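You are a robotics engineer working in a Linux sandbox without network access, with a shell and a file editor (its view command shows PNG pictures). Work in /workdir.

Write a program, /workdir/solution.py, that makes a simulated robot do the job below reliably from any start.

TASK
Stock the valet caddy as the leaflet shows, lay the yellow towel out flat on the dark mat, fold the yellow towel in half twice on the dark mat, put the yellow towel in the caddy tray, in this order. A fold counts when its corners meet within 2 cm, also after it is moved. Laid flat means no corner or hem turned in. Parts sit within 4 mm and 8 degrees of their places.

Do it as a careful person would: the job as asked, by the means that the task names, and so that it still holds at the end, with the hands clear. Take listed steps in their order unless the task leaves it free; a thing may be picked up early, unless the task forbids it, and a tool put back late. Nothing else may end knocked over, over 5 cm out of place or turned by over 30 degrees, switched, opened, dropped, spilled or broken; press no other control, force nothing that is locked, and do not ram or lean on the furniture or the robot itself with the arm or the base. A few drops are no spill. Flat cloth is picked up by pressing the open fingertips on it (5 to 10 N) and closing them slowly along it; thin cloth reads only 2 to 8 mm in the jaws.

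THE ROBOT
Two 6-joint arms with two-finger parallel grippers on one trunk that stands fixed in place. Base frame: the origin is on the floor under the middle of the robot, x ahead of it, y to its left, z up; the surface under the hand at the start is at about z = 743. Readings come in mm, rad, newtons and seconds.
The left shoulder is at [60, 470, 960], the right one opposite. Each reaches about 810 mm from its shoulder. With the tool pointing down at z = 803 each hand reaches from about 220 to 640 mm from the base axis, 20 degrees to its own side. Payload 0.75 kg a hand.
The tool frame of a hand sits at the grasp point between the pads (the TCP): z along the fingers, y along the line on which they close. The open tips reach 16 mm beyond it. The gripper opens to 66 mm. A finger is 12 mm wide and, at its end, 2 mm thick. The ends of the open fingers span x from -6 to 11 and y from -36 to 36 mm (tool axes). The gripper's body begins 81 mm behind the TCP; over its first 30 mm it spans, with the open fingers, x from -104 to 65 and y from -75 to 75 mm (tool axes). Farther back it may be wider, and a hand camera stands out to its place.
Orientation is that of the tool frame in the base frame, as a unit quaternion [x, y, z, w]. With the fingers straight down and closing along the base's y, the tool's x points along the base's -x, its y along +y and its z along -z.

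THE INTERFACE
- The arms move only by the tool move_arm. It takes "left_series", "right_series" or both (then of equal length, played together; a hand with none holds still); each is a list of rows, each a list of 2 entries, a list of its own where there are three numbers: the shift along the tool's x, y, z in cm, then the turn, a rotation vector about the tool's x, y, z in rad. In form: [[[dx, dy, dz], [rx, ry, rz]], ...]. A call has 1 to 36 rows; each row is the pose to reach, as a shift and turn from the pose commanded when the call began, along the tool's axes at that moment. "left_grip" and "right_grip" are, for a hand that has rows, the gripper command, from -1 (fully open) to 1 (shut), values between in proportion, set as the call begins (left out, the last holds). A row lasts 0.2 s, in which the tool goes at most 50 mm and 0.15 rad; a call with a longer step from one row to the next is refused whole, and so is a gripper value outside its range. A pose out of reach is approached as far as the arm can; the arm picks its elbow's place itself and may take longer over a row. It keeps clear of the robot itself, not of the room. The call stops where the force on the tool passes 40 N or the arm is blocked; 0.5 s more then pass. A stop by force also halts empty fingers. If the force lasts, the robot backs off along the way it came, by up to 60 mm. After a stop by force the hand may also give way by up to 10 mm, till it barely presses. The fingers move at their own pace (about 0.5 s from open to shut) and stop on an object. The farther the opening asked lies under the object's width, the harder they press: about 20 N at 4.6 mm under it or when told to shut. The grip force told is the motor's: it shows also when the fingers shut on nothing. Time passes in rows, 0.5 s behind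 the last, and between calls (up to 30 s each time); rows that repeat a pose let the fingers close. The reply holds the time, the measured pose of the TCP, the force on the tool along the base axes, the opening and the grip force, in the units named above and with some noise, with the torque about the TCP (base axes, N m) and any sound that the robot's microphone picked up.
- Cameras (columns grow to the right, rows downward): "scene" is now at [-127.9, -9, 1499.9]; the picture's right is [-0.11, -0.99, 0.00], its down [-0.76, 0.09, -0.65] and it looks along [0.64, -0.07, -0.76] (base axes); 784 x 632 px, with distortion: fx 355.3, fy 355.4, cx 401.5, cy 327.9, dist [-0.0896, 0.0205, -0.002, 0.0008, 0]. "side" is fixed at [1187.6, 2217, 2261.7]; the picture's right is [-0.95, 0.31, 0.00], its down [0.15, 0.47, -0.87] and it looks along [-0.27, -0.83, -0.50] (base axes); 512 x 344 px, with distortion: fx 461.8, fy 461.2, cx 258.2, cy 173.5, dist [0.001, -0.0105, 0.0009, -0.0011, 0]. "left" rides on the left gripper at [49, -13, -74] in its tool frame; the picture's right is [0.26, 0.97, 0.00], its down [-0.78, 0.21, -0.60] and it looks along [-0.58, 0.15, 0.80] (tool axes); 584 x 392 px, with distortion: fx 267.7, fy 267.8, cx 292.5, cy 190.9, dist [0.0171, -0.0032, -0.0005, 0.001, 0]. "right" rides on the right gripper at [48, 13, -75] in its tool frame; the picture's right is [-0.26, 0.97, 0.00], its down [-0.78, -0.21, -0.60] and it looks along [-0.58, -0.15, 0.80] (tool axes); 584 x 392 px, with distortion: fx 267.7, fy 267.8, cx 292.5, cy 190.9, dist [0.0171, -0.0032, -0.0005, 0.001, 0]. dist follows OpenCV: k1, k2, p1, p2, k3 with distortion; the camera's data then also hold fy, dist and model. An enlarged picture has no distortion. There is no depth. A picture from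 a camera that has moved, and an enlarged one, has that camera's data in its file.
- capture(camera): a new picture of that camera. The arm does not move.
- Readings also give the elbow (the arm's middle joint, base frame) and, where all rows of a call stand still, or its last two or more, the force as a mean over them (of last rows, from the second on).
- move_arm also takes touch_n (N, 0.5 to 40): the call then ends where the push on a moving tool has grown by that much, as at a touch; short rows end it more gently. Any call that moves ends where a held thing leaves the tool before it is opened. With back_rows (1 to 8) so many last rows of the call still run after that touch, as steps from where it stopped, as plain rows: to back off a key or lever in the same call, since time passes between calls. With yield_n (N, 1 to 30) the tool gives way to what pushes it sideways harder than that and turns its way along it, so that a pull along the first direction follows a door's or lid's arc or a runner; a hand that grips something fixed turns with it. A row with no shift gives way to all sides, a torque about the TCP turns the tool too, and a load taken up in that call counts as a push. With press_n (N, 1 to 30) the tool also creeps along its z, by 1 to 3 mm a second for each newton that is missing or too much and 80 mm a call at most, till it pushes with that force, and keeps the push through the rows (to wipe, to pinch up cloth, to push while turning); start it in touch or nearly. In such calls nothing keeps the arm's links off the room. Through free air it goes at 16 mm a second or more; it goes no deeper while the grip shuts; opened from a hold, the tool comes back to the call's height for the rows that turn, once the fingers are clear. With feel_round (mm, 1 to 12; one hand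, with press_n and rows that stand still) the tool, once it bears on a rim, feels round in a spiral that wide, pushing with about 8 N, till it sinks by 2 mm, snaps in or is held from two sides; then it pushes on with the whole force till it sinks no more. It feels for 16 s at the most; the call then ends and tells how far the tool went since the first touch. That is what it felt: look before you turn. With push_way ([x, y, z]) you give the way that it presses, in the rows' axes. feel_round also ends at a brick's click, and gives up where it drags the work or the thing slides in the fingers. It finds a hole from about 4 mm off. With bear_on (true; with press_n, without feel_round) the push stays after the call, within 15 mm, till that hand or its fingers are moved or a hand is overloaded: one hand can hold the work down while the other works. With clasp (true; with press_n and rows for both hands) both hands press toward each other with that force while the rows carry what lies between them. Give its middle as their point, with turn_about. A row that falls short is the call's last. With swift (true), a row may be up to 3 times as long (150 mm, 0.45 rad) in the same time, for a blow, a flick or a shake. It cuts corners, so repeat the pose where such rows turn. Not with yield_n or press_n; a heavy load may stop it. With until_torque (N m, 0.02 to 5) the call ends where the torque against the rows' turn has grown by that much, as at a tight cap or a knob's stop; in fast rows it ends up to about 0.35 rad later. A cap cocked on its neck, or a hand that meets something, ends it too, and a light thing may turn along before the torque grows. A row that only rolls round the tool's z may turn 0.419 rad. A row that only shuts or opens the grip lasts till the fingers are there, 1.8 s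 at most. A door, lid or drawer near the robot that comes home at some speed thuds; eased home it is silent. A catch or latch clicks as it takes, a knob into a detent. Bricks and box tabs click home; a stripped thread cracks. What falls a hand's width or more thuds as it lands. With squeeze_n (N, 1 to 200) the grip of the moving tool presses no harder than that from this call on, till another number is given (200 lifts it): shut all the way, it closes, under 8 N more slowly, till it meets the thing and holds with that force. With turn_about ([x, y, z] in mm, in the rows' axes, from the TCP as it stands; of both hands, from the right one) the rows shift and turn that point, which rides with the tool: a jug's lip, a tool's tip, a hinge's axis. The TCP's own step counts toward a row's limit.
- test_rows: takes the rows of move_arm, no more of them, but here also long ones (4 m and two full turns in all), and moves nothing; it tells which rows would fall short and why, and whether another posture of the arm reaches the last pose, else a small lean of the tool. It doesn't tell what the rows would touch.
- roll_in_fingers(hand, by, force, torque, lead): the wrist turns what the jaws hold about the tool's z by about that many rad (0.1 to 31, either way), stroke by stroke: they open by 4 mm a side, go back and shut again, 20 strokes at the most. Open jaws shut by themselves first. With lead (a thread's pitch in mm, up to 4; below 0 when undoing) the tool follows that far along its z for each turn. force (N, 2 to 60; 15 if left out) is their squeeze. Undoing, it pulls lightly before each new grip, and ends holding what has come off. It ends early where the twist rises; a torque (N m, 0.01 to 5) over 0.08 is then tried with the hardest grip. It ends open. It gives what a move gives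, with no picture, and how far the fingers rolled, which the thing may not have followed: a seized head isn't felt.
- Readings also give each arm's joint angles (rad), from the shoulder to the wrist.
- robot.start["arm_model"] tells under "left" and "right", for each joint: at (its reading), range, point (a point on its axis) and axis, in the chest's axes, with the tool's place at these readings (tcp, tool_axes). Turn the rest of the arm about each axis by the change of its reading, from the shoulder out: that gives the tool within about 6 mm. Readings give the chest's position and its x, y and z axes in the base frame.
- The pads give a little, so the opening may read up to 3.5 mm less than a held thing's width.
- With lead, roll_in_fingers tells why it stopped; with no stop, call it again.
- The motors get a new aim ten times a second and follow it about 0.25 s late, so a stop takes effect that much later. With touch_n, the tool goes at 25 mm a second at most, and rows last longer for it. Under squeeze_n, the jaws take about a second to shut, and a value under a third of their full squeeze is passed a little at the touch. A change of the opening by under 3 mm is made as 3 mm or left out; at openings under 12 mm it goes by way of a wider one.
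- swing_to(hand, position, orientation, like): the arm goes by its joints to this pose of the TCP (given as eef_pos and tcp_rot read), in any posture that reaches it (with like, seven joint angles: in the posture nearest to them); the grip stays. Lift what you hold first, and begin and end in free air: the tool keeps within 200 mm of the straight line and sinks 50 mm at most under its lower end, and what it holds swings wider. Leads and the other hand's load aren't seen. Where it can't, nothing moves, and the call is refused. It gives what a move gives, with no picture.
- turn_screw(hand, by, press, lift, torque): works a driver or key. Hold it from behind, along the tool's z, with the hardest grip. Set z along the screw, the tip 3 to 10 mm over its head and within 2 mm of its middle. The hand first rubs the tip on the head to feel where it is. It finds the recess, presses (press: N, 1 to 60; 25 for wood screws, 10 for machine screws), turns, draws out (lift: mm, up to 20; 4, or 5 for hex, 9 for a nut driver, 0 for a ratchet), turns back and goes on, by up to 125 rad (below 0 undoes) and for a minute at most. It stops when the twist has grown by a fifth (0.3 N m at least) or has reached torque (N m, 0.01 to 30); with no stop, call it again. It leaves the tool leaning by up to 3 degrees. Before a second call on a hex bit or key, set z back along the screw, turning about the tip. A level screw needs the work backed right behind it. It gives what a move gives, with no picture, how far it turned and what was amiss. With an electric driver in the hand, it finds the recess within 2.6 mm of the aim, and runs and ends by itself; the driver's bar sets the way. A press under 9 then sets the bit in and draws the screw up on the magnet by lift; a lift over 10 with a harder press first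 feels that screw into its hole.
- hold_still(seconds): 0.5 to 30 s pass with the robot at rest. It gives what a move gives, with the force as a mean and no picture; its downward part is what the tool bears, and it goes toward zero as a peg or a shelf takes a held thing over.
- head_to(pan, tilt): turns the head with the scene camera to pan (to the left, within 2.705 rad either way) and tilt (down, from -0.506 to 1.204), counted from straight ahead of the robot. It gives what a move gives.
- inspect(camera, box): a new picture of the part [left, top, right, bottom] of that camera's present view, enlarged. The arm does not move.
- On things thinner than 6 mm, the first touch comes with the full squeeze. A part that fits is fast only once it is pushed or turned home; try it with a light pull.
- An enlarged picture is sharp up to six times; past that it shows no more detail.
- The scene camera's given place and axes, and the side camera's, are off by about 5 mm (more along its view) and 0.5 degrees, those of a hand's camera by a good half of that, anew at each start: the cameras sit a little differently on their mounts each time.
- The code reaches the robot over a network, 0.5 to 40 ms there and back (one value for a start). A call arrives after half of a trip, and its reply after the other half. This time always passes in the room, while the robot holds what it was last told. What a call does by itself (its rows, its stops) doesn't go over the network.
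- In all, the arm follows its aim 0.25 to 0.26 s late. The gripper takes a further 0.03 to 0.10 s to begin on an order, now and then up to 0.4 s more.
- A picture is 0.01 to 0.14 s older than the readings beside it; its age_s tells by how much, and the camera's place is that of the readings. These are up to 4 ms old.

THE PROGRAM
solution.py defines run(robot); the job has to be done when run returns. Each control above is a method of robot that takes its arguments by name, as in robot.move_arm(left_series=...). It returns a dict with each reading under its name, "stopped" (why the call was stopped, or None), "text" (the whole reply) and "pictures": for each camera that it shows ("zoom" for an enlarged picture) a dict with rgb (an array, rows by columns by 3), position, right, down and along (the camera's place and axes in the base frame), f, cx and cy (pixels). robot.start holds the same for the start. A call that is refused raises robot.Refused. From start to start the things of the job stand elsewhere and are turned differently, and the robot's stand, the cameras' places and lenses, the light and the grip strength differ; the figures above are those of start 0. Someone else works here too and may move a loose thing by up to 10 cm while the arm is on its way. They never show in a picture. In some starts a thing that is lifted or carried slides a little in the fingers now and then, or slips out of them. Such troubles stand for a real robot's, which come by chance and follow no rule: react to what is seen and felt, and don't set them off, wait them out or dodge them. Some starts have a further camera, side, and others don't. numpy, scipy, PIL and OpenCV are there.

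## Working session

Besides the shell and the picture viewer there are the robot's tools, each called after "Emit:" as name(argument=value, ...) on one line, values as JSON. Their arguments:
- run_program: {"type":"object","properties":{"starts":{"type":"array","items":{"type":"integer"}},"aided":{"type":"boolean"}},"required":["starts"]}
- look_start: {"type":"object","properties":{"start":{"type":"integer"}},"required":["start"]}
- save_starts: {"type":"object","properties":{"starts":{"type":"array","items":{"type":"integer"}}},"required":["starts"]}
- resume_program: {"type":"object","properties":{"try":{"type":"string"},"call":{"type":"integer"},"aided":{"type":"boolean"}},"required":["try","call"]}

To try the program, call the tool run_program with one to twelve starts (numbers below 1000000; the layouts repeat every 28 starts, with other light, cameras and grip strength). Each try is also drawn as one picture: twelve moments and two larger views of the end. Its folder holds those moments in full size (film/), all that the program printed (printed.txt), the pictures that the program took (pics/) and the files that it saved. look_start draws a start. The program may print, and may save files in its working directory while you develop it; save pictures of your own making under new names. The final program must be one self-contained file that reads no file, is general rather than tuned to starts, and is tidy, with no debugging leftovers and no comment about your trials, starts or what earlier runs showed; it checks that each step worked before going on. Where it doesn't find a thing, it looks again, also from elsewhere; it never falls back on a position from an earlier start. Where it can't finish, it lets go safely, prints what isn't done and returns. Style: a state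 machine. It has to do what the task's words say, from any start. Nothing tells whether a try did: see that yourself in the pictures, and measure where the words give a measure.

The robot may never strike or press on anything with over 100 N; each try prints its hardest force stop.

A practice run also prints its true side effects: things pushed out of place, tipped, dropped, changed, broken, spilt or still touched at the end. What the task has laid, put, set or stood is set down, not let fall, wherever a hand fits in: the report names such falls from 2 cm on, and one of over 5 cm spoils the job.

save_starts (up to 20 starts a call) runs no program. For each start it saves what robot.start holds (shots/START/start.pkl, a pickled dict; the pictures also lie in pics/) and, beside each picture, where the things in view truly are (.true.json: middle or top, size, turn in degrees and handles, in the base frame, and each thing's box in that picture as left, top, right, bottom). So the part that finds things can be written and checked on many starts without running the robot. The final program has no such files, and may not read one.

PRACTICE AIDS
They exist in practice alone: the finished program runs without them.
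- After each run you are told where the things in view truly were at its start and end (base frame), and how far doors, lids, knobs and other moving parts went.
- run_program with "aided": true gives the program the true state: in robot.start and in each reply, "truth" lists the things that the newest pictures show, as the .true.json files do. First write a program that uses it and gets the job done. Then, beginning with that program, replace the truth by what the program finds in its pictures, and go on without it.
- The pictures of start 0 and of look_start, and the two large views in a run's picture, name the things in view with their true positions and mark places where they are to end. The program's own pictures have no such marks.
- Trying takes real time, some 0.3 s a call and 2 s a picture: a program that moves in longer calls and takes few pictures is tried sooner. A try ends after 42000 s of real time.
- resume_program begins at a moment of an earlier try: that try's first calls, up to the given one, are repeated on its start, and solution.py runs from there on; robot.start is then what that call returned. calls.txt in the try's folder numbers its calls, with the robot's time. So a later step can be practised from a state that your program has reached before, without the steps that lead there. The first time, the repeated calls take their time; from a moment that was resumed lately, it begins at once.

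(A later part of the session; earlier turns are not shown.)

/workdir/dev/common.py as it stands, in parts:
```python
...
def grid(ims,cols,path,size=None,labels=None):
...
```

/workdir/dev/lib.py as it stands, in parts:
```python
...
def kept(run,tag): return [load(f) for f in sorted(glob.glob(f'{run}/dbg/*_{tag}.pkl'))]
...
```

Emit:
run_program(starts=[252,254,257,256,253,262,265,258,261,271,255,274], aided=true)

```text
start 252: the program ran to its end; ended at 1690 s after 949 calls; force stops 0; side effects: none; picture: runs/110_start252/film.png
truly, at the start (base frame, mm): valet caddy middle [484.0, -532.0, 760.0], turned 27.0 degrees; glass cleaner bottle middle [378.0, 299.0, 800.0], turned 156.0 degrees; wax bottle middle [512.0, 391.0, 800.0], turned -160.0 degrees; wheel cleaner bottle middle [388.0, 218.0, 800.0], turned -94.0 degrees; touch-up paint stick middle [352.0, 128.0, 782.0], turned 45.0 degrees; lacquer stick middle [385.0, 359.0, 782.0], turned -57.0 degrees; door seal stick middle [309.0, 306.0, 782.0], turned 166.0 degrees; lock oil stick middle [405.0, 160.0, 782.0], turned -21.0 degrees; yellow towel middle [598.0, 225.0, 760.0], its own corners [[612.0, 260.0, 741.0], [672.0, 174.0, 741.0], [700.0, 210.0, 757.0], [453.0, 243.0, 741.0]], 25% lying open; dark mat top [485.0, -110.0, 743.0], turned -90.0 degrees; caddy tray top [511.0, -585.0, 744.0], turned 27.0 degrees
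truly, at the end (base frame, mm): valet caddy middle [484.0, -532.0, 760.0], turned 27.0 degrees; glass cleaner bottle middle [365.0, -450.0, 808.0], turned 6.0 degrees; wax bottle middle [426.0, -418.0, 808.0], turned 90.0 degrees; wheel cleaner bottle middle [486.0, -388.0, 808.0], turned -54.0 degrees; touch-up paint stick middle [384.0, -506.0, 790.0], turned 31.0 degrees; lacquer stick middle [430.0, -484.0, 790.0], turned 131.0 degrees; door seal stick middle [475.0, -459.0, 790.0], turned 159.0 degrees; lock oil stick middle [520.0, -436.0, 790.0], turned 21.0 degrees; yellow towel middle [444.0, -67.0, 747.0], its own corners [[367.0, 73.0, 745.0], [555.0, 81.0, 755.0], [608.0, -206.0, 744.0], [302.0, -222.0, 744.0]], 80% lying open; dark mat top [485.0, -110.0, 743.0], turned -90.0 degrees; caddy tray top [511.0, -585.0, 744.0], turned 27.0 degrees

start 254: the program ran to its end; ended at 1847 s after 1024 calls; force stops 0; side effects: none; picture: runs/110_start254/film.png
truly, at the start (base frame, mm): valet caddy middle [498.0, -536.0, 760.0], turned -1.0 degrees; glass cleaner bottle middle [447.0, 351.0, 800.0], turned -83.0 degrees; wax bottle middle [304.0, 390.0, 800.0], turned -60.0 degrees; wheel cleaner bottle middle [385.0, 222.0, 800.0], turned -67.0 degrees; touch-up paint stick middle [368.0, 289.0, 782.0], turned -71.0 degrees; lacquer stick middle [422.0, 135.0, 782.0], turned 79.0 degrees; door seal stick middle [315.0, 327.0, 782.0], turned -91.0 degrees; lock oil stick middle [297.0, 192.0, 782.0], turned -91.0 degrees; yellow towel middle [597.0, 261.0, 761.0], its own corners [[603.0, 282.0, 745.0], [673.0, 209.0, 753.0], [617.0, 219.0, 775.0], [480.0, 362.0, 741.0]], 27% lying open; dark mat top [485.0, -110.0, 743.0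], turned -90.0 degrees; caddy tray top [496.0, -595.0, 744.0], turned -1.0 degrees
truly, at the end (base frame, mm): valet caddy middle [498.0, -536.0, 760.0], turned -1.0 degrees; glass cleaner bottle middle [431.0, -408.0, 808.0], turned -180.0 degrees; wax bottle middle [499.0, -408.0, 808.0], turned -128.0 degrees; wheel cleaner bottle middle [568.0, -411.0, 808.0], turned -5.0 degrees; touch-up paint stick middle [422.0, -466.0, 790.0], turned -120.0 degrees; lacquer stick middle [474.0, -467.0, 790.0], turned 89.0 degrees; door seal stick middle [523.0, -468.0, 790.0], turned -98.0 degrees; lock oil stick middle [576.0, -469.0, 790.0], turned -75.0 degrees; yellow towel middle [439.0, -75.0, 746.0], its own corners [[281.0, 68.0, 744.0], [281.0, -218.0, 750.0], [591.0, -234.0, 748.0], [582.0, 77.0, 756.0]], 92% lying open; dark mat top [485.0, -110.0, 743.0], turned -90.0 degrees; caddy tray top [496.0, -595.0, 744.0], turned -1.0 degrees; valet leaflet middle [801.0, -273.0, 873.0], turned -92.0 degrees

start 257: the program ran to its end; ended at 2399 s after 1257 calls; force stops 0; side effects: none; picture: runs/110_start257/film.png
truly, at the start (base frame, mm): valet caddy middle [531.0, -583.0, 760.0], turned -31.0 degrees; glass cleaner bottle middle [467.0, 308.0, 800.0], turned -119.0 degrees; wax bottle middle [324.0, 342.0, 800.0], turned -11.0 degrees; wheel cleaner bottle middle [360.0, 181.0, 800.0], turned 109.0 degrees; touch-up paint stick middle [394.0, 265.0, 782.0], turned -8.0 degrees; lacquer stick middle [330.0, 115.0, 782.0], turned 87.0 degrees; door seal stick middle [343.0, 266.0, 782.0], turned 169.0 degrees; lock oil stick middle [389.0, 118.0, 782.0], turned 159.0 degrees; yellow towel middle [602.0, 248.0, 759.0],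 its own corners [[578.0, 275.0, 741.0], [691.0, 199.0, 759.0], [647.0, 211.0, 779.0], [491.0, 319.0, 748.0]], 28% lying open; dark mat top [485.0, -160.0, 743.0], turned -90.0 degrees; caddy tray top [501.0, -634.0, 744.0], turned -31.0 degrees
truly, at the end (base frame, mm): valet caddy middle [531.0, -583.0, 760.0], turned -31.0 degrees; glass cleaner bottle middle [537.0, -440.0, 808.0], turned 135.0 degrees; wax bottle middle [595.0, -474.0, 808.0], turned -109.0 degrees; wheel cleaner bottle middle [653.0, -508.0, 808.0], turned 166.0 degrees; touch-up paint stick middle [500.0, -485.0, 790.0], turned -87.0 degrees; lacquer stick middle [544.0, -510.0, 790.0], turned 49.0 degrees; door seal stick middle [588.0, -537.0, 790.0], turned 111.0 degrees; lock oil stick middle [632.0, -563.0, 790.0], turned 139.0 degrees; yellow towel middle [444.0, -122.0, 747.0], its own corners [[583.0, 13.0, 745.0], [590.0, -269.0, 744.0], [300.0, -262.0, 744.0], [305.0, 35.0, 747.0]], 88% lying open; dark mat top [485.0, -160.0, 743.0], turned -90.0 degrees; caddy tray top [501.0, -634.0, 744.0], turned -31.0 degrees

start 256: the program ran to its end; ended at 2060 s after 960 calls; force stops 0; side effects: none; picture: runs/110_start256/film.png
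truly, at the start (base frame, mm): valet caddy middle [420.0, -564.0, 760.0], turned -47.0 degrees; glass cleaner bottle middle [329.0, 307.0, 800.0], turned -85.0 degrees; wax bottle middle [303.0, 135.0, 800.0], turned -50.0 degrees; wheel cleaner bottle middle [309.0, 224.0, 800.0], turned -102.0 degrees; touch-up paint stick middle [435.0, 355.0, 782.0], turned 176.0 degrees; lacquer stick middle [310.0, 398.0, 782.0], turned 10.0 degrees; door seal stick middle [240.0, 232.0, 782.0], turned -13.0 degrees; lock oil stick middle [396.0, 410.0, 782.0], turned -148.0 degrees; yellow towel middle [501.0, 238.0, 758.0], its own corners [[481.0, 268.0, 742.0], [577.0, 173.0, 762.0], [555.0, 165.0, 769.0], [373.0, 314.0, 741.0]], 31% lying open; dark mat top [435.0, -110.0, 743.0], turned -90.0 degrees; caddy tray top [377.0, -605.0, 744.0], turned -47.0 degrees
truly, at the end (base frame, mm): valet caddy middle [420.0, -565.0, 760.0], turned -47.0 degrees; glass cleaner bottle middle [466.0, -428.0, 808.0], turned 163.0 degrees; wax bottle middle [514.0, -477.0, 808.0], turned 137.0 degrees; wheel cleaner bottle middle [559.0, -527.0, 808.0], turned -162.0 degrees; touch-up paint stick middle [418.0, -461.0, 790.0], turned 83.0 degrees; lacquer stick middle [453.0, -499.0, 790.0], turned -60.0 degrees; door seal stick middle [488.0, -537.0, 790.0], turned -15.0 degrees; lock oil stick middle [522.0, -574.0, 790.0], turned -171.0 degrees; yellow towel middle [636.0, -64.0, 753.0], its own corners [[613.0, 100.0, 749.0], [646.0, -192.0, 772.0], [669.0, -229.0, 746.0], [678.0, 54.0, 759.0]], 24% lying open; dark mat top [435.0, -110.0, 743.0], turned -90.0 degrees; caddy tray top [377.0, -605.0, 744.0], turned -47.0 degrees

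start 253: the program ran to its end; ended at 1659 s after 953 calls; force stops 0; side effects: none; picture: runs/110_start253/film.png
truly, at the start (base frame, mm): valet caddy middle [439.0, -522.0, 760.0], turned 40.0 degrees; glass cleaner bottle middle [367.0, 435.0, 800.0], turned 121.0 degrees; wax bottle middle [318.0, 204.0, 800.0], turned -105.0 degrees; wheel cleaner bottle middle [328.0, 309.0, 800.0], turned -101.0 degrees; touch-up paint stick middle [248.0, 214.0, 782.0], turned -25.0 degrees; lacquer stick middle [327.0, 373.0, 782.0], turned 0.0 degrees; door seal stick middle [234.0, 355.0, 782.0], turned 169.0 degrees; lock oil stick middle [272.0, 308.0, 782.0], turned 165.0 degrees; yellow towel middle [555.0, 270.0, 762.0], its own corners [[553.0, 299.0, 741.0], [642.0, 264.0, 749.0], [637.0, 253.0, 774.0], [411.0, 285.0, 743.0]], 24% lying open; dark mat top [435.0, -60.0, 743.0], turned -90.0 degrees; caddy tray top [477.0, -567.0, 744.0], turned 40.0 degrees
truly, at the end (base frame, mm): valet caddy middle [439.0, -522.0, 760.0], turned 40.0 degrees; glass cleaner bottle middle [305.0, -468.0, 808.0], turned -4.0 degrees; wax bottle middle [357.0, -424.0, 808.0], turned 111.0 degrees; wheel cleaner bottle middle [410.0, -381.0, 808.0], turned 51.0 degrees; touch-up paint stick middle [337.0, -518.0, 790.0], turned 59.0 degrees; lacquer stick middle [375.0, -486.0, 790.0], turned -152.0 degrees; door seal stick middle [415.0, -452.0, 790.0], turned -111.0 degrees; lock oil stick middle [455.0, -420.0, 790.0], turned -110.0 degrees; yellow towel middle [455.0, -23.0, 745.0], its own corners [[301.0, 138.0, 744.0], [309.0, -164.0, 744.0], [598.0, -177.0, 762.0], [594.0, 118.0, 769.0]], 95% lying open; dark mat top [435.0, -60.0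, 743.0], turned -90.0 degrees; caddy tray top [477.0, -567.0, 744.0], turned 40.0 degrees; valet leaflet middle [801.0, -222.0, 873.0], turned -86.0 degrees

start 262: the program ran to its end; ended at 1780 s after 981 calls; force stops 0; side effects: none; picture: runs/110_start262/film.png
truly, at the start (base frame, mm): valet caddy middle [502.0, -479.0, 760.0], turned -169.0 degrees; glass cleaner bottle middle [393.0, 438.0, 800.0], turned -73.0 degrees; wax bottle middle [359.0, 197.0, 800.0], turned -104.0 degrees; wheel cleaner bottle middle [327.0, 273.0, 800.0], turned -110.0 degrees; touch-up paint stick middle [303.0, 379.0, 782.0], turned -118.0 degrees; lacquer stick middle [279.0, 164.0, 782.0], turned 142.0 degrees; door seal stick middle [555.0, 165.0, 782.0], turned 46.0 degrees; lock oil stick middle [241.0, 288.0, 782.0], turned -48.0 degrees; yellow towel middle [543.0, 358.0, 758.0], its own corners [[552.0, 365.0, 742.0], [621.0, 284.0, 762.0], [581.0, 283.0, 757.0], [409.0, 425.0, 741.0]], 30% lying open; dark mat top [435.0, -60.0, 743.0], turned -90.0 degrees; caddy tray top [491.0, -421.0, 744.0], turned -169.0 degrees
truly, at the end (base frame, mm): valet caddy middle [502.0, -479.0, 760.0], turned -169.0 degrees; glass cleaner bottle middle [592.0, -592.0, 808.0], turned 20.0 degrees; wax bottle middle [525.0, -604.0, 808.0], turned 36.0 degrees; wheel cleaner bottle middle [459.0, -616.0, 808.0], turned 140.0 degrees; touch-up paint stick middle [590.0, -531.0, 790.0], turned 10.0 degrees; lacquer stick middle [539.0, -541.0, 790.0], turned 3.0 degrees; door seal stick middle [491.0, -551.0, 790.0], turned -126.0 degrees; lock oil stick middle [440.0, -562.0, 790.0], turned -157.0 degrees; yellow towel middle [361.0, -72.0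, 755.0], its own corners [[348.0, 130.0, 747.0], [292.0, -161.0, 760.0], [488.0, -186.0, 752.0], [348.0, -118.0, 744.0]], 30% lying open; dark mat top [435.0, -60.0, 743.0], turned -90.0 degrees; caddy tray top [491.0, -421.0, 744.0], turned -169.0 degrees

start 265: the program ran to its end; ended at 1956 s after 1082 calls; force stops 0; side effects: none; picture: runs/110_start265/film.png
truly, at the start (base frame, mm): valet caddy middle [350.0, -482.0, 760.0], turned 6.0 degrees; glass cleaner bottle middle [272.0, 342.0, 800.0], turned -94.0 degrees; wax bottle middle [360.0, 210.0, 800.0], turned 155.0 degrees; wheel cleaner bottle middle [410.0, 448.0, 800.0], turned 47.0 degrees; touch-up paint stick middle [240.0, 403.0, 782.0], turned 166.0 degrees; lacquer stick middle [335.0, 344.0, 782.0], turned -30.0 degrees; door seal stick middle [299.0, 216.0, 782.0], turned 44.0 degrees; lock oil stick middle [335.0, 411.0, 782.0], turned 80.0 degrees; yellow towel middle [571.0, 299.0, 755.0], its own corners [[570.0, 306.0, 741.0], [650.0, 271.0, 741.0], [536.0, 232.0, 763.0], [431.0, 387.0, 741.0]], 31% lying open; dark mat top [435.0, -60.0, 743.0], turned -90.0 degrees; caddy tray top [356.0, -541.0, 744.0], turned 6.0 degrees
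truly, at the end (base frame, mm): valet caddy middle [350.0, -482.0, 760.0], turned 6.0 degrees; glass cleaner bottle middle [268.0, -363.0, 808.0], turned -178.0 degrees; wax bottle middle [336.0, -356.0, 808.0], turned 85.0 degrees; wheel cleaner bottle middle [404.0, -348.0, 808.0], turned 85.0 degrees; touch-up paint stick middle [266.0, -422.0, 790.0], turned 179.0 degrees; lacquer stick middle [317.0, -416.0, 790.0], turned -31.0 degrees; door seal stick middle [368.0, -413.0, 790.0], turned 62.0 degrees; lock oil stick middle [419.0, -405.0, 790.0], turned 114.0 degrees; yellow towel middle [446.0, -21.0, 747.0], its own corners [[284.0, -157.0, 746.0], [361.0, 58.0, 746.0], [561.0, 128.0, 744.0], [597.0, -169.0, 744.0]], 79% lying open; dark mat top [435.0, -60.0, 743.0], turned -90.0 degrees; caddy tray top [357.0, -541.0, 744.0], turned 6.0 degrees; valet leaflet middle [812.0, -260.0, 873.0], turned -90.0 degrees

start 258: the program ran to its end; ended at 1757 s after 994 calls; force stops 0; side effects: none; picture: runs/110_start258/film.png
truly, at the start (base frame, mm): valet caddy middle [467.0, -399.0, 760.0], turned -69.0 degrees; glass cleaner bottle middle [425.0, 508.0, 800.0], turned -137.0 degrees; wax bottle middle [380.0, 303.0, 800.0], turned -114.0 degrees; wheel cleaner bottle middle [337.0, 534.0, 800.0], turned 111.0 degrees; touch-up paint stick middle [298.0, 329.0, 782.0], turned 84.0 degrees; lacquer stick middle [251.0, 454.0, 782.0], turned -164.0 degrees; door seal stick middle [250.0, 288.0, 782.0], turned 157.0 degrees; lock oil stick middle [332.0, 416.0, 782.0], turned 85.0 degrees; yellow towel middle [593.0, 409.0, 760.0], its own corners [[589.0, 421.0, 743.0], [666.0, 361.0, 750.0], [615.0, 404.0, 771.0], [452.0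, 466.0, 741.0]], 27% lying open; dark mat top [435.0, 40.0, 743.0], turned -90.0 degrees; caddy tray top [411.0, -420.0, 744.0], turned -69.0 degrees; valet leaflet middle [758.0, -6.0, 873.0], turned -88.0 degrees
truly, at the end (base frame, mm): valet caddy middle [467.0, -399.0, 760.0], turned -69.0 degrees; glass cleaner bottle middle [563.0, -290.0, 808.0], turned -74.0 degrees; wax bottle middle [585.0, -354.0, 808.0], turned 162.0 degrees; wheel cleaner bottle middle [609.0, -418.0, 808.0], turned 50.0 degrees; touch-up paint stick middle [503.0, -303.0, 790.0], turned 31.0 degrees; lacquer stick middle [523.0, -351.0, 790.0], turned 162.0 degrees; door seal stick middle [541.0, -399.0, 790.0], turned 174.0 degrees; lock oil stick middle [558.0, -447.0, 790.0], turned 31.0 degrees; yellow towel middle [417.0, -3.0, 748.0], its own corners [[583.0, -135.0, 744.0], [524.0, 18.0, 758.0], [264.0, 134.0, 751.0], [271.0, -140.0, 757.0]], 73% lying open; dark mat top [435.0, 40.0, 743.0], turned -90.0 degrees; caddy tray top [411.0, -420.0, 744.0], turned -69.0 degrees; valet leaflet middle [758.0, -6.0, 873.0], turned -88.0 degrees

start 261: the program ran to its end; ended at 2072 s after 1109 calls; force stops 0; side effects: none; picture: runs/110_start261/film.png
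truly, at the start (base frame, mm): valet caddy middle [474.0, -373.0, 760.0], turned -56.0 degrees; glass cleaner bottle middle [313.0, 474.0, 800.0], turned -174.0 degrees; wax bottle middle [374.0, 313.0, 800.0], turned -97.0 degrees; wheel cleaner bottle middle [336.0, 559.0, 800.0], turned -101.0 degrees; touch-up paint stick middle [274.0, 347.0, 782.0], turned -16.0 degrees; lacquer stick middle [297.0, 295.0, 782.0], turned -86.0 degrees; door seal stick middle [486.0, 538.0, 782.0], turned -131.0 degrees; lock oil stick middle [337.0, 399.0, 782.0], turned 142.0 degrees; yellow towel middle [581.0, 369.0, 763.0], its own corners [[580.0, 399.0, 741.0], [660.0, 349.0, 741.0], [656.0, 371.0, 770.0], [440.0, 388.0, 743.0]], 24% lying open; dark mat top [435.0, 40.0, 743.0], turned -90.0 degrees; caddy tray top [425.0, -406.0, 744.0], turned -56.0 degrees
truly, at the end (base frame, mm): valet caddy middle [474.0, -373.0, 760.0], turned -56.0 degrees; glass cleaner bottle middle [541.0, -245.0, 808.0], turned -27.0 degrees; wax bottle middle [578.0, -301.0, 808.0], turned -179.0 degrees; wheel cleaner bottle middle [618.0, -358.0, 808.0], turned -150.0 degrees; touch-up paint stick middle [488.0, -272.0, 790.0], turned -146.0 degrees; lacquer stick middle [517.0, -313.0, 790.0], turned -118.0 degrees; door seal stick middle [544.0, -356.0, 790.0], turned 130.0 degrees; lock oil stick middle [574.0, -398.0, 790.0], turned 68.0 degrees; yellow towel middle [454.0, 30.0, 746.0], its own corners [[604.0, 183.0, 756.0], [297.0, 177.0, 744.0], [305.0, -131.0, 745.0], [581.0, -89.0, 771.0]], 92% lying open; dark mat top [435.0, 40.0, 743.0], turned -90.0 degrees; caddy tray top [425.0, -406.0, 744.0], turned -56.0 degrees

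start 271: the program ran to its end; ended at 2046 s after 1165 calls; force stops 0; side effects: none; picture: runs/110_start271/film.png
truly, at the start (base frame, mm): valet caddy middle [394.0, -407.0, 760.0], turned 88.0 degrees; glass cleaner bottle middle [368.0, 267.0, 800.0], turned -125.0 degrees; wax bottle middle [517.0, 468.0, 800.0], turned -104.0 degrees; wheel cleaner bottle middle [398.0, 511.0, 800.0], turned -166.0 degrees; touch-up paint stick middle [316.0, 440.0, 782.0], turned 60.0 degrees; lacquer stick middle [269.0, 238.0, 782.0], turned -70.0 degrees; door seal stick middle [329.0, 363.0, 782.0], turned -35.0 degrees; lock oil stick middle [248.0, 300.0, 782.0], turned -169.0 degrees; yellow towel middle [554.0, 319.0, 761.0], its own corners [[557.0, 332.0, 741.0], [646.0, 289.0, 757.0], [552.0, 248.0, 761.0], [417.0, 368.0, 741.0]], 29% lying open; dark mat top [435.0, -10.0, 743.0], turned -90.0 degrees; caddy tray top [453.0, -408.0, 744.0], turned 88.0 degrees
truly, at the end (base frame, mm): valet caddy middle [394.0, -407.0, 760.0], turned 88.0 degrees; glass cleaner bottle middle [265.0, -471.0, 808.0], turned -159.0 degrees; wax bottle middle [266.0, -404.0, 808.0], turned 152.0 degrees; wheel cleaner bottle middle [268.0, -335.0, 808.0], turned -1.0 degrees; touch-up paint stick middle [324.0, -481.0, 790.0], turned 68.0 degrees; lacquer stick middle [326.0, -430.0, 790.0], turned -141.0 degrees; door seal stick middle [326.0, -379.0, 790.0], turned -123.0 degrees; lock oil stick middle [329.0, -328.0, 790.0], turned -47.0 degrees; yellow towel middle [450.0, 11.0, 746.0], its own corners [[295.0, 169.0, 744.0], [301.0, -149.0, 744.0], [604.0, -134.0, 758.0], [593.0, 153.0, 770.0]], 92% lying open; dark mat top [435.0, -10.0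, 743.0], turned -90.0 degrees; caddy tray top [453.0, -408.0, 744.0], turned 88.0 degrees; valet leaflet middle [805.0, -171.0, 873.0], turned -91.0 degrees

start 255: the program ran to its end; ended at 2047 s after 1198 calls; force stops 0; side effects: none; picture: runs/110_start255/film.png
truly, at the start (base frame, mm): valet caddy middle [388.0, -419.0, 760.0], turned -96.0 degrees; glass cleaner bottle middle [223.0, 265.0, 800.0], turned 141.0 degrees; wax bottle middle [310.0, 257.0, 800.0], turned -130.0 degrees; wheel cleaner bottle middle [218.0, 481.0, 800.0], turned -55.0 degrees; touch-up paint stick middle [288.0, 331.0, 782.0], turned -143.0 degrees; lacquer stick middle [192.0, 346.0, 782.0], turned 170.0 degrees; door seal stick middle [320.0, 520.0, 782.0], turned -83.0 degrees; lock oil stick middle [383.0, 431.0, 782.0], turned 105.0 degrees; yellow towel middle [491.0, 307.0, 760.0], its own corners [[504.0, 342.0, 741.0], [582.0, 278.0, 774.0], [580.0, 320.0, 769.0], [343.0, 269.0, 742.0]], 28% lying open; dark mat top [385.0, -10.0, 743.0], turned -90.0 degrees; caddy tray top [329.0, -413.0, 744.0], turned -96.0 degrees
truly, at the end (base frame, mm): valet caddy middle [388.0, -419.0, 760.0], turned -96.0 degrees; glass cleaner bottle middle [520.0, -364.0, 808.0], turned 39.0 degrees; wax bottle middle [515.0, -430.0, 808.0], turned 163.0 degrees; wheel cleaner bottle middle [507.0, -498.0, 808.0], turned -130.0 degrees; touch-up paint stick middle [463.0, -350.0, 790.0], turned 109.0 degrees; lacquer stick middle [459.0, -400.0, 790.0], turned 66.0 degrees; door seal stick middle [454.0, -451.0, 790.0], turned 135.0 degrees; lock oil stick middle [447.0, -501.0, 790.0], turned -19.0 degrees; yellow towel middle [453.0, 0.0,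 745.0], its own corners [[299.0, -160.0, 744.0], [297.0, 153.0, 744.0], [607.0, 153.0, 751.0], [605.0, -141.0, 752.0]], 95% lying open; dark mat top [385.0, -10.0, 743.0], turned -90.0 degrees; caddy tray top [329.0, -413.0, 744.0], turned -96.0 degrees

start 274: the program ran to its end; ended at 1738 s after 972 calls; force stops 0; side effects: none; picture: runs/110_start274/film.png
truly, at the start (base frame, mm): valet caddy middle [368.0, -381.0, 760.0], turned 96.0 degrees; glass cleaner bottle middle [381.0, 509.0, 800.0], turned -90.0 degrees; wax bottle middle [316.0, 302.0, 800.0], turned -78.0 degrees; wheel cleaner bottle middle [267.0, 369.0, 800.0], turned -158.0 degrees; touch-up paint stick middle [245.0, 478.0, 782.0], turned 22.0 degrees; lacquer stick middle [320.0, 549.0, 782.0], turned 67.0 degrees; door seal stick middle [235.0, 297.0, 782.0], turned -115.0 degrees; lock oil stick middle [242.0, 551.0, 782.0], turned 16.0 degrees; yellow towel middle [487.0, 389.0, 760.0], its own corners [[457.0, 408.0, 742.0], [575.0, 330.0, 754.0], [560.0, 341.0, 775.0], [354.0, 404.0, 742.0]], 23% lying open; dark mat top [385.0, 40.0, 743.0], turned -90.0 degrees; caddy tray top [427.0, -375.0, 744.0], turned 96.0 degrees
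truly, at the end (base frame, mm): valet caddy middle [368.0, -381.0, 760.0], turned 96.0 degrees; glass cleaner bottle middle [248.0, -462.0, 808.0], turned -148.0 degrees; wax bottle middle [240.0, -394.0, 808.0], turned -180.0 degrees; wheel cleaner bottle middle [235.0, -327.0, 808.0], turned 80.0 degrees; touch-up paint stick middle [308.0, -464.0, 790.0], turned 88.0 degrees; lacquer stick middle [303.0, -413.0, 790.0], turned -67.0 degrees; door seal stick middle [297.0, -362.0, 790.0], turned 21.0 degrees; lock oil stick middle [292.0, -311.0, 790.0], turned -146.0 degrees; yellow towel middle [478.0, 90.0, 750.0], its own corners [[517.0, 293.0, 741.0], [383.0, 100.0, 744.0], [502.0, -98.0, 745.0], [365.0, 68.0, 747.0]], 42% lying open; dark mat top [385.0, 40.0, 743.0], turned -90.0 degrees; caddy tray top [427.0, -375.0, 744.0], turned 96.0 degrees; valet leaflet middle [733.0, -43.0, 873.0], turned -95.0 degrees
```

```bash
cd /workdir; python3 dev/sq.py 110; python3 dev/uv.py 110; cat dev/vs.py
```

```text
252 D O 450:76 S+ 493:89 S+ 535:96 S- 581:93 S+ 623:93 D O 716:85 S+ 758:86 S- ![336. 20. 819.] 792:76 S- ![336. 12. 819.] !hands would meet D D O 949:80 3963r
253 D !towel stands out D !it was laid D !catch the towel D O 549:94 S+ 587:90 S+ 627:95 S+ 667:93 S+ 707:96 D O 797:94 S+ 835:86 S+ 873:94 S+ 913:96 S+ 953:95 4005r
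254 D O 447:98 S+ 490:94 S- ![287. 19. 765.] 524:94 S+ !the towel's edge 544:94 S+ 586:95 D O 677:86 S+ 722:81 S- ![287. 15. 765.] 757:72 D O 859:84 S+ 899:96 S- 936:92 S+ 978:96 S- 1024:92 4343r
255 D !by a corner D O 540:88 S+ 582:85 S+ 624:96 S+ 668:95 S+ 710:97 D O 801:88 S+ 843:91 S+ 887:93 S+ 929:94 S+ 974:96 D O 1068:92 S+ 1112:94 S+ 1156:95 S+ 1198:95 4914r
256 !in its hole D O 518:96 S+ 564:91 S- !hand fell short 576:91 S- 616:86 S+ 661:89 D O 750:95 S+ 795:94 S- ![427. 19. 940.] ![354. 89. 808.] D !out of reach D !out of reach D !out of reach D !out of reach D !out of reach D !out of reach D !out of reach D !out of reach D !out of reach D !out of reach D !out of reach D !out of reach D !out of reach D !out of reach D !out of reach D !out of reach D !out of reach 3933r
257 !where it was !where it was !where it was !where it was !where it was !where it was !where it was !where it was !where it was !where it was !where it was !where it was D O 839:90 S+ 881:96 S- 921:96 S+ 965:94 S- 1007:87 D O 1093:91 S+ 1138:92 S- ![342. -27. 834.] 1175:79 S+ 1218:93 S- 1257:88 4159r
258 D O 473:96 S+ 517:94 S+ 561:96 S+ 605:94 S+ 647:97 D O 743:61 D !towel stands out 812:65 D O D O 994:73 4287r
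261 D O 439:89 S+ 481:86 S+ 525:94 S+ 570:96 S+ !hand fell short 613:95 D O 714:92 S+ 759:90 S+ 801:92 S+ !hand fell short 844:95 S+ 886:94 D O 978:92 S+ !hand fell short 1024:93 S+ 1066:93 S+ !hand fell short 1109:92 4887r
262 !to be seen D O 507:96 S+ 543:95 S+ 587:97 S+ !be seen whole 645:93 S+ 681:96 D O 771:80 S+ 807:87 S+ 851:93 S+ 893:78 D O 4015r
265 D O 447:94 S+ 485:94 S+ 529:93 S+ 567:95 S+ 611:97 F1 F2 ST C D D O D !by a corner D O 1004:93 S+ 1042:93 S+ 1082:79 4661r
271 D O 450:99 F1 F2 ST C D D !catch the towel D !by a corner D !towel stands out D O 836:98 F1 F2 !to be seen !hands would meet D O 993:92 S+ 1035:88 S+ 1077:91 S+ 1123:91 S+ 1165:92 4937r
274 D O 457:91 S+ 499:88 S+ 541:96 S+ 583:95 S+ 625:96 D !catch the towel 646:96 D O 735:91 S+ 777:88 S+ 819:93 S+ 861:92 S+ 903:93 D !catch the towel 4140r
265@611 turned 2-1(4,-4,2) 3-4(23,2,-10) held 2-1(4,-4,2) 3-4(36,2,7) 
   placed (-2,1,-2) (-11,-43,17) (-34,-28,14) 
   rough (-3,1,0) (-8,3,24) (-34,-6,4) 
   drawn (5,-12,-2) (-9,8,22) (-36,-6,9) 
   fold2 (3,-14,-1) (-10,25,3) (-39,3,5) 
   held3 (5,-14,-2) (-10,25,2) (-42,2,5) 
   in (5,-13,-3) (-11,23,2) (-32,4,4) 
   tray (4,-13,-2) (-12,23,3) (-32,4,3)
271@450 turned 2-1(-30,5,8) 3-4(7,1,4) held 2-1(-31,4,8) 3-4(5,-3,7) 
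   placed (26,-4,-5) (19,-24,17) (12,-28,13) 
   rough (27,-4,-5) (24,-4,-4) (20,-15,1) 
   drawn (35,-18,-1) (19,-1,-5) (17,-11,2) 
   fold2 (33,-19,0) (19,0,-3) (21,-1,1) 
   held3 (34,-19,-2) (22,-1,-4) (24,-4,0) 
   in (24,-9,10) (14,2,0) (11,4,5) 
   tray (23,-10,9) (13,1,-2) (10,4,4) 
271@836 turned 2-1(11,-6,0) 3-4(1,0,1) held 2-1(11,-6,0) 3-4(4,-18,8) !the towel's far end is not to be seen !letting go the hands would meet
"""vs.py RUN cols size mm start:call,call ... : top views of the scans nearest after those calls"""
from vout import *
n,cols,sz,mm=map(int,sys.argv[1:5]); ims=[];lab=[]
for a in sys.argv[5:]:
    s,cs=a.split(':'); ks=kept(f'/workdir/runs/{n:03d}_start{s}','scan')
    for c in map(int,cs.split(',')):
        k=next(k for k in ks if k['n']>=c); im,o=draw(k['obj'],k['around'],k['truth'] if 'yellow towel' in k['truth'] else None,mm,marks=False); ims.append(im); lab.append(f"{s} n{k['n']}")
grid(ims,cols,'/workdir/view/a.png',size=(sz,sz),labels=lab)
```

```bash
cd /workdir/dev; python3 vs.py 110 5 380 400 253:548,586,626,666,706 255:539,581,623,667,709 258:472,516,560,604,646 265:446,484,528,566,610
```

```text
(no output)
```

View /workdir/view/a.png

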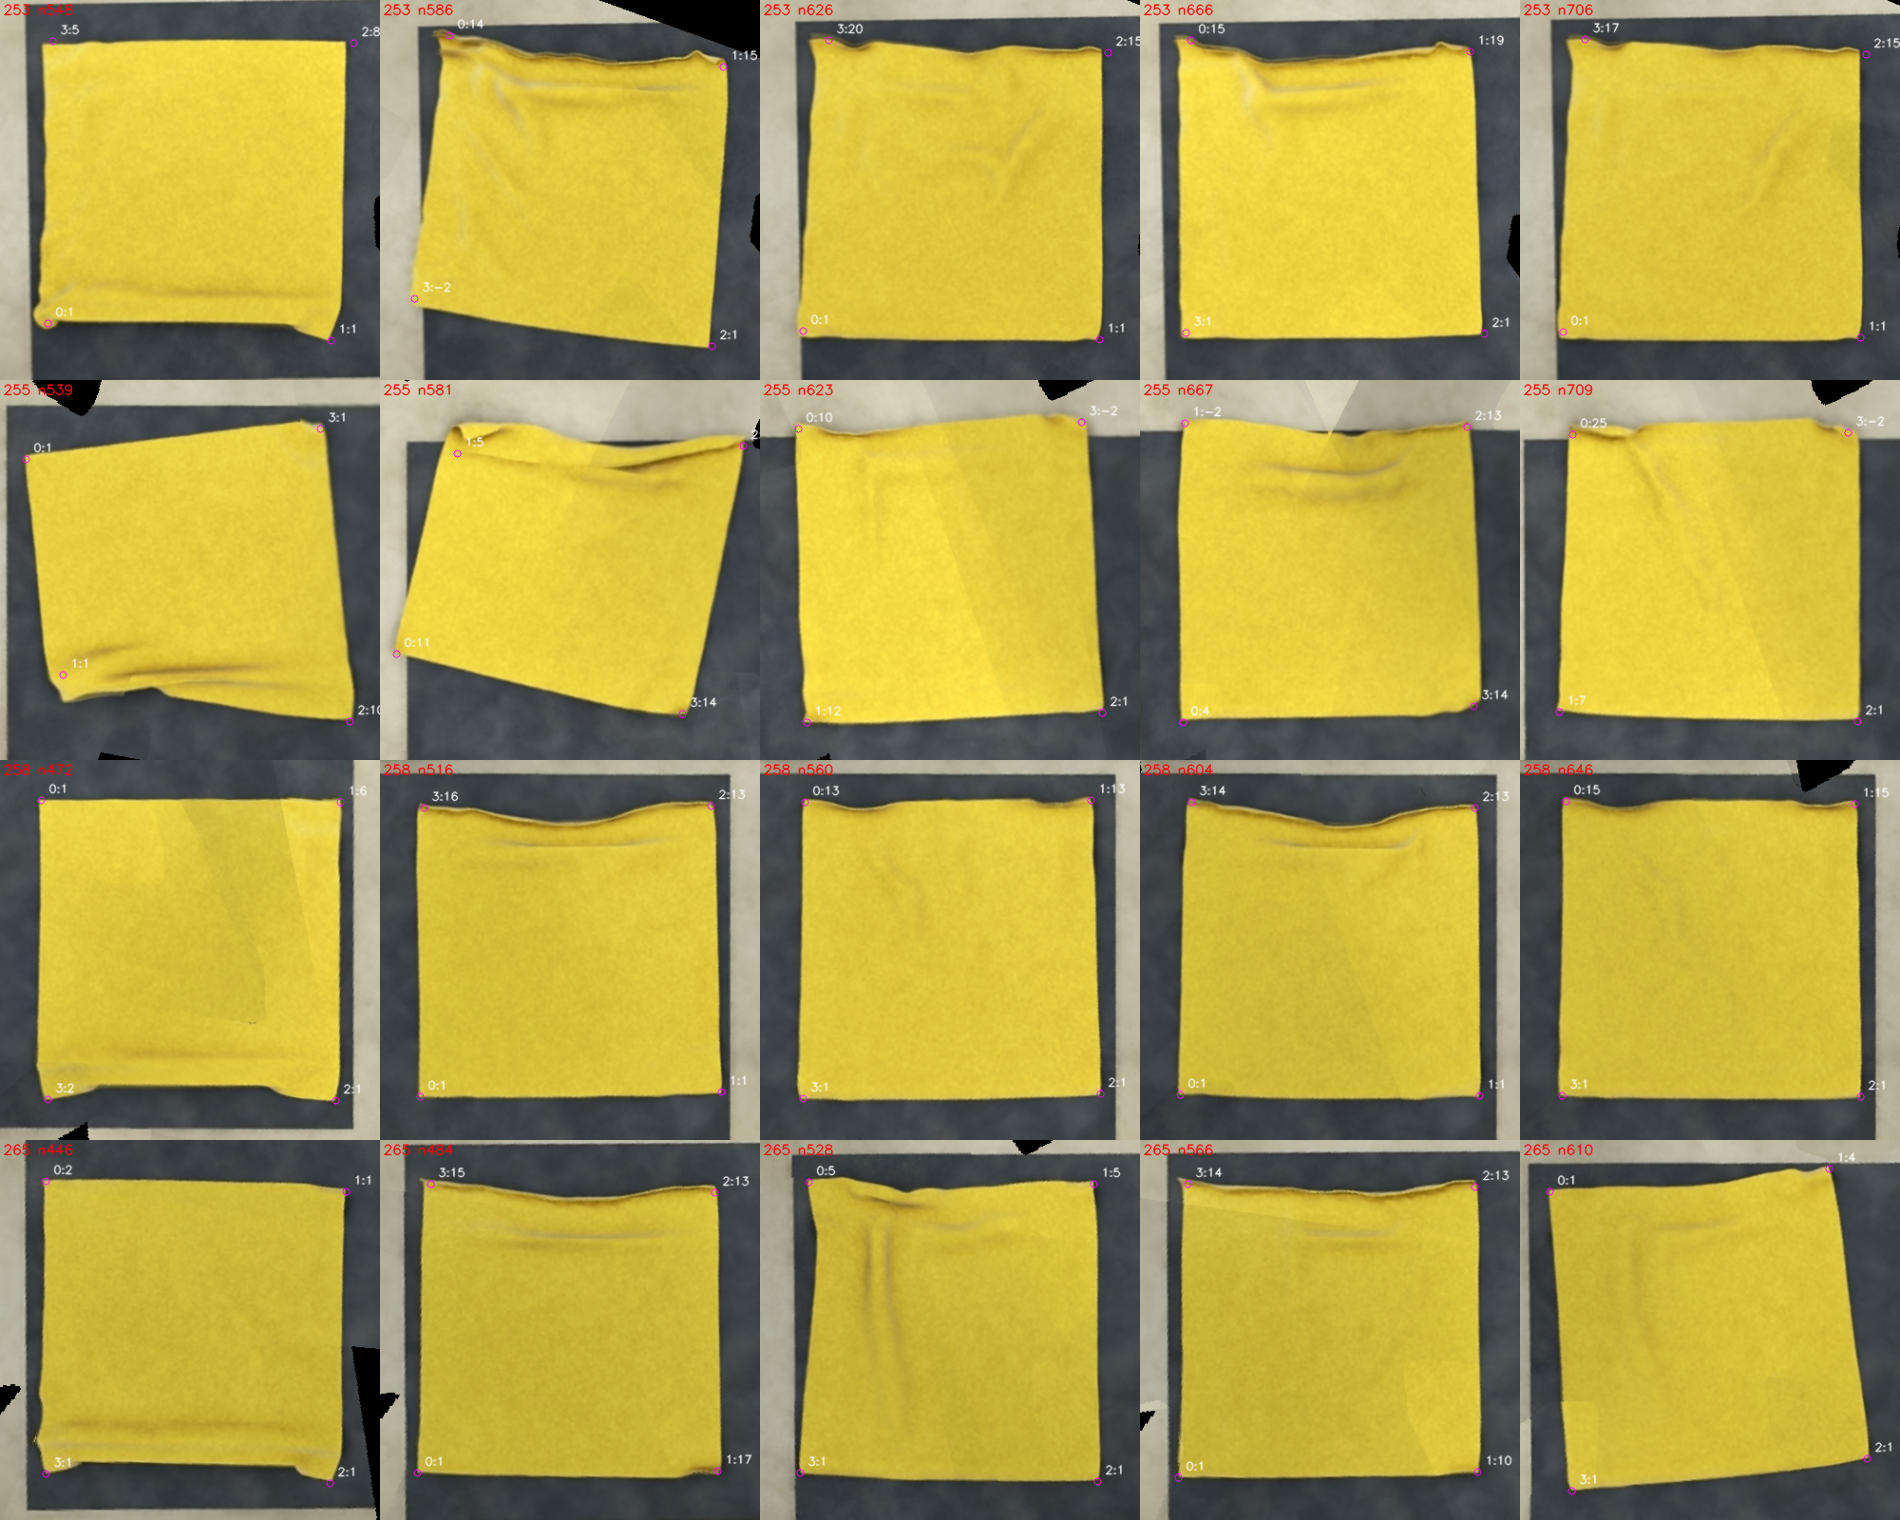

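```bash
cd /workdir; awk -F'[][ ]' '$2>=517 && $2<=562' runs/110_start258/log.txt | cut -c1-230 | grep -v "down\|pressed"; grep -h "  scooped" runs/110_start*/log.txt | awk '{printf "%s ", $NF}'; echo; grep -h "ERR wipe" runs/110_start25[358]/log.txt | sed -n 1,30p | cut -d']' -f2-
```

```text
[517 848s 1585r] TOWEL scan [[294.0,157.0,744.0],[299.0,-160.0,744.0],[600.0,-149.0,756.0],[598.0,153.0,759.0]] open 0.94 top 759.00 {}
[517 848s 1585r] measures [441.0,1.2] 0.01 [-26.6,-1.7,-18.7,-2.5] rag 17.11 area 0.98
[517 848s 1585r] measures [441.0,1.2] 0.01 [-26.6,-1.7,-18.7,-2.5] rag 17.11 area 0.98
[517 848s 1585r] == SPREAD
[517 848s 1585r] SAVED job
[517 848s 1585r] VARIANT inset 55.00
[517 848s 1585r] VARIANT laid 1.00
[525 866s 1618r]   pinched [325.2,99.9,744.1] 2.20
[527 867s 1624r]   scooped [321.8,104.3] [3.87,-1.67] 2.50
[533 876s 1657r]   pinched [321.8,-107.5,744.9] 2.20
[535 878s 1663r]   scooped [324.5,-106.4] [-0.62,-3.58] 2.50
[540 896s 1747r] ERR wipe [2.33,0.17,5.0] [2.96,-0.21,2.3]
[541 896s 1752r] ERR wipe [-0.98,0.06,-2.38] [0.2,-1.03,0.26]
[542 896s 1753r] TOWEL placed [[543.0,154.0,746.0],[539.0,-139.0,746.0],[272.0,-148.0,744.0],[274.0,164.0,744.0]] open 0.90 top 763.00 {}
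[544 899s 1765r] ERR wipe [-3.78,-1.4,-1.26] [-2.84,1.64,1.45]
[545 901s 1770r] ERR wipe [-2.28,-2.94,-1.29] [-2.9,6.0,1.4]
[546 902s 1773r] ERR wipe [-0.78,-0.59,-0.9] [-3.0,6.3,1.5]
[547 904s 1777r] == FIND_TOWEL
[547 904s 1777r] SAVED job
[561 930s 1807r] TOWEL scan [[604.0,158.0,756.0],[606.0,-143.0,756.0],[297.0,-153.0,744.0],[292.0,160.0,744.0]] open 0.96 top 757.00 {}
[561 930s 1807r] measures [448.2,6.8] 0.00 [-9.6,1.0,1.0,-13.8] rag 8.57 area 1.01
[561 930s 1807r] measures [448.2,6.8] 0.00 [-9.6,1.0,1.0,-13.8] rag 8.57 area 1.01
[561 930s 1807r] == SPREAD
[561 930s 1807r] SAVED job
[561 930s 1807r] VARIANT inset 55.00
[561 930s 1807r] VARIANT laid 1.00
1.90 2.20 2.50 2.20 1.90 1.90 1.90 2.20 11.50 9.90 2.80 2.50 2.20 2.20 2.00 2.30 2.30 2.30 2.30 2.30 2.30 2.30 7.60 3.00 2.30 2.30 2.30 2.30 2.30 2.30 2.20 2.20 2.00 9.00 0.00 2.20 2.50 2.80 2.50 2.00 2.20 2.50 5.60 2.20 2.50 2.50 2.00 2.50 3.60 3.30 2.30 2.30 2.00 2.00 2.30 2.30 9.20 2.30 2.30 1.70 2.30 2.30 2.30 2.60 2.30 2.30 2.30 2.30 2.30 2.30 2.30 2.60 1.90 3.00 2.20 2.20 1.90 2.20 2.20 1.90 1.90 2.10 2.40 2.10 1.80 2.40 1.80 2.40 1.80 1.80 1.80 2.80 1.80 1.80 9.40 2.10 9.40 2.20 2.50 2.50 2.50 2.20 2.20 2.50 2.50 2.90 2.50 2.50 2.50 2.20 2.50 2.50 2.50 2.20 2.20 2.20 2.20 2.20 2.20 2.20 2.20 2.50 2.50 2.20 2.20 2.50 2.50 2.20 1.80 2.20 1.80 2.20 2.20 2.20 2.50 11.90 2.20 2.20 1.80 1.80 2.20 2.30 2.30 2.10 1.80 2.30 2.30 1.80 1.80 3.00 2.30 5.50 1.80 2.30 1.80 1.80 2.70 2.70 8.00 2.70 1.90 11.60 2.50 2.50 2.50 2.50 2.50 2.30 2.50 2.20 2.40 2.40 2.40 2.40 2.40 2.40 2.40 2.20 2.40 2.40 2.20 2.20 2.40 2.40 2.40 
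 ERR wipe [2.29,1.03,4.38] [0.68,0.1,2.86]
 ERR wipe [-0.54,1.4,-1.46] [0.02,0.4,-1.05]
 ERR wipe [-3.46,-0.18,0.51] [-2.81,0.07,-0.3]
 ERR wipe [-2.3,-5.5,0.9] [0.05,0.18,-0.31]
 ERR wipe [-3.83,-4.89,0.8] [-0.3,-0.14,0.01]
 ERR wipe [1.3,1.64,3.01] [1.11,-0.74,4.12]
 ERR wipe [1.5,-0.78,-0.71] [0.65,-1.36,-0.59]
 ERR wipe [-5.2,-0.9,0.9] [-1.96,0.73,0.16]
 ERR wipe [-4.0,-5.2,1.0] [-2.88,2.82,0.13]
 ERR wipe [-4.0,-5.6,1.2] [-0.42,2.45,0.27]
 ERR wipe [2.85,-0.38,4.84] [2.9,-1.93,2.05]
 ERR wipe [0.69,0.95,-0.22] [0.68,-0.26,0.56]
 ERR wipe [-3.55,-0.63,1.4] [-3.75,1.49,-0.02]
 ERR wipe [-3.6,-5.9,1.3] [-1.83,3.09,0.18]
 ERR wipe [-3.2,-6.3,1.4] [-0.49,1.35,-0.13]
 ERR wipe [0.98,0.29,4.49] [1.65,-1.91,2.57]
 ERR wipe [0.93,0.26,-1.21] [0.94,-1.15,-0.58]
 ERR wipe [-1.07,0.69,0.85] [-2.18,0.44,0.17]
 ERR wipe [-5.3,-3.8,0.9] [-2.8,3.4,0.43]
 ERR wipe [-4.5,-6.1,1.1] [-0.57,1.98,0.26]
 ERR wipe [0.94,-0.07,2.16] [-1.1,3.4,5.3]
 ERR wipe [0.99,-0.47,0.19] [4.01,-3.62,-1.88]
 ERR wipe [-3.39,-1.59,-0.16] [-2.97,-3.31,-1.48]
 ERR wipe [-4.11,-4.54,0.12] [-3.5,3.44,-1.1]
 ERR wipe [-1.07,-3.94,0.48] [-3.9,6.5,-0.9]
 ERR wipe [2.18,-0.22,4.8] [3.0,-1.1,5.5]
 ERR wipe [1.65,0.0,-0.42] [-0.25,-0.1,-1.85]
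 ERR wipe [-3.56,0.02,0.88] [-3.62,0.95,0.25]
 ERR wipe [-3.57,-4.3,0.87] [-1.52,3.56,0.18]
 ERR wipe [-1.9,-5.3,0.9] [-1.38,2.36,0.26]
```

```bash
cd /workdir/dev; cat vk.py; cat > /tmp/t.py <<'EOF'
import sys; sys.path.insert(0,'/workdir/dev')
from lib import *
ims=[];lab=[]
for s in (258,253):
    ks=[k for k in kept(f'/workdir/runs/110_start{s}','jaws')]
    ks=[k for k in ks if (473<k['n']<620 if s==258 else 549<k['n']<690)]
    for k in ks: ims.append(k['obj'].rgb); lab.append(f"{s} {k['n']}")
grid(ims,4,'/workdir/view/a.png',size=(400,400),labels=lab)
EOF
python3 /tmp/t.py
```

```text
"""vk.py [tags] [cols] : the newest run's kept pictures"""
from lib import *
import glob
r=sorted(glob.glob('/workdir/runs/*'))[-1]; r=runs(int(os.path.basename(r)[:3]))[0]
tags=(sys.argv[1] if len(sys.argv)>1 else 'jaws,p,peer').split(',')
ks=sorted([k for t in tags for k in kept(r,t)],key=lambda k:k['n'])
grid([k['obj'].rgb for k in ks],int(sys.argv[2]) if len(sys.argv)>2 else min(4,len(ks)),'/workdir/view/a.png',size=(330,222))
```

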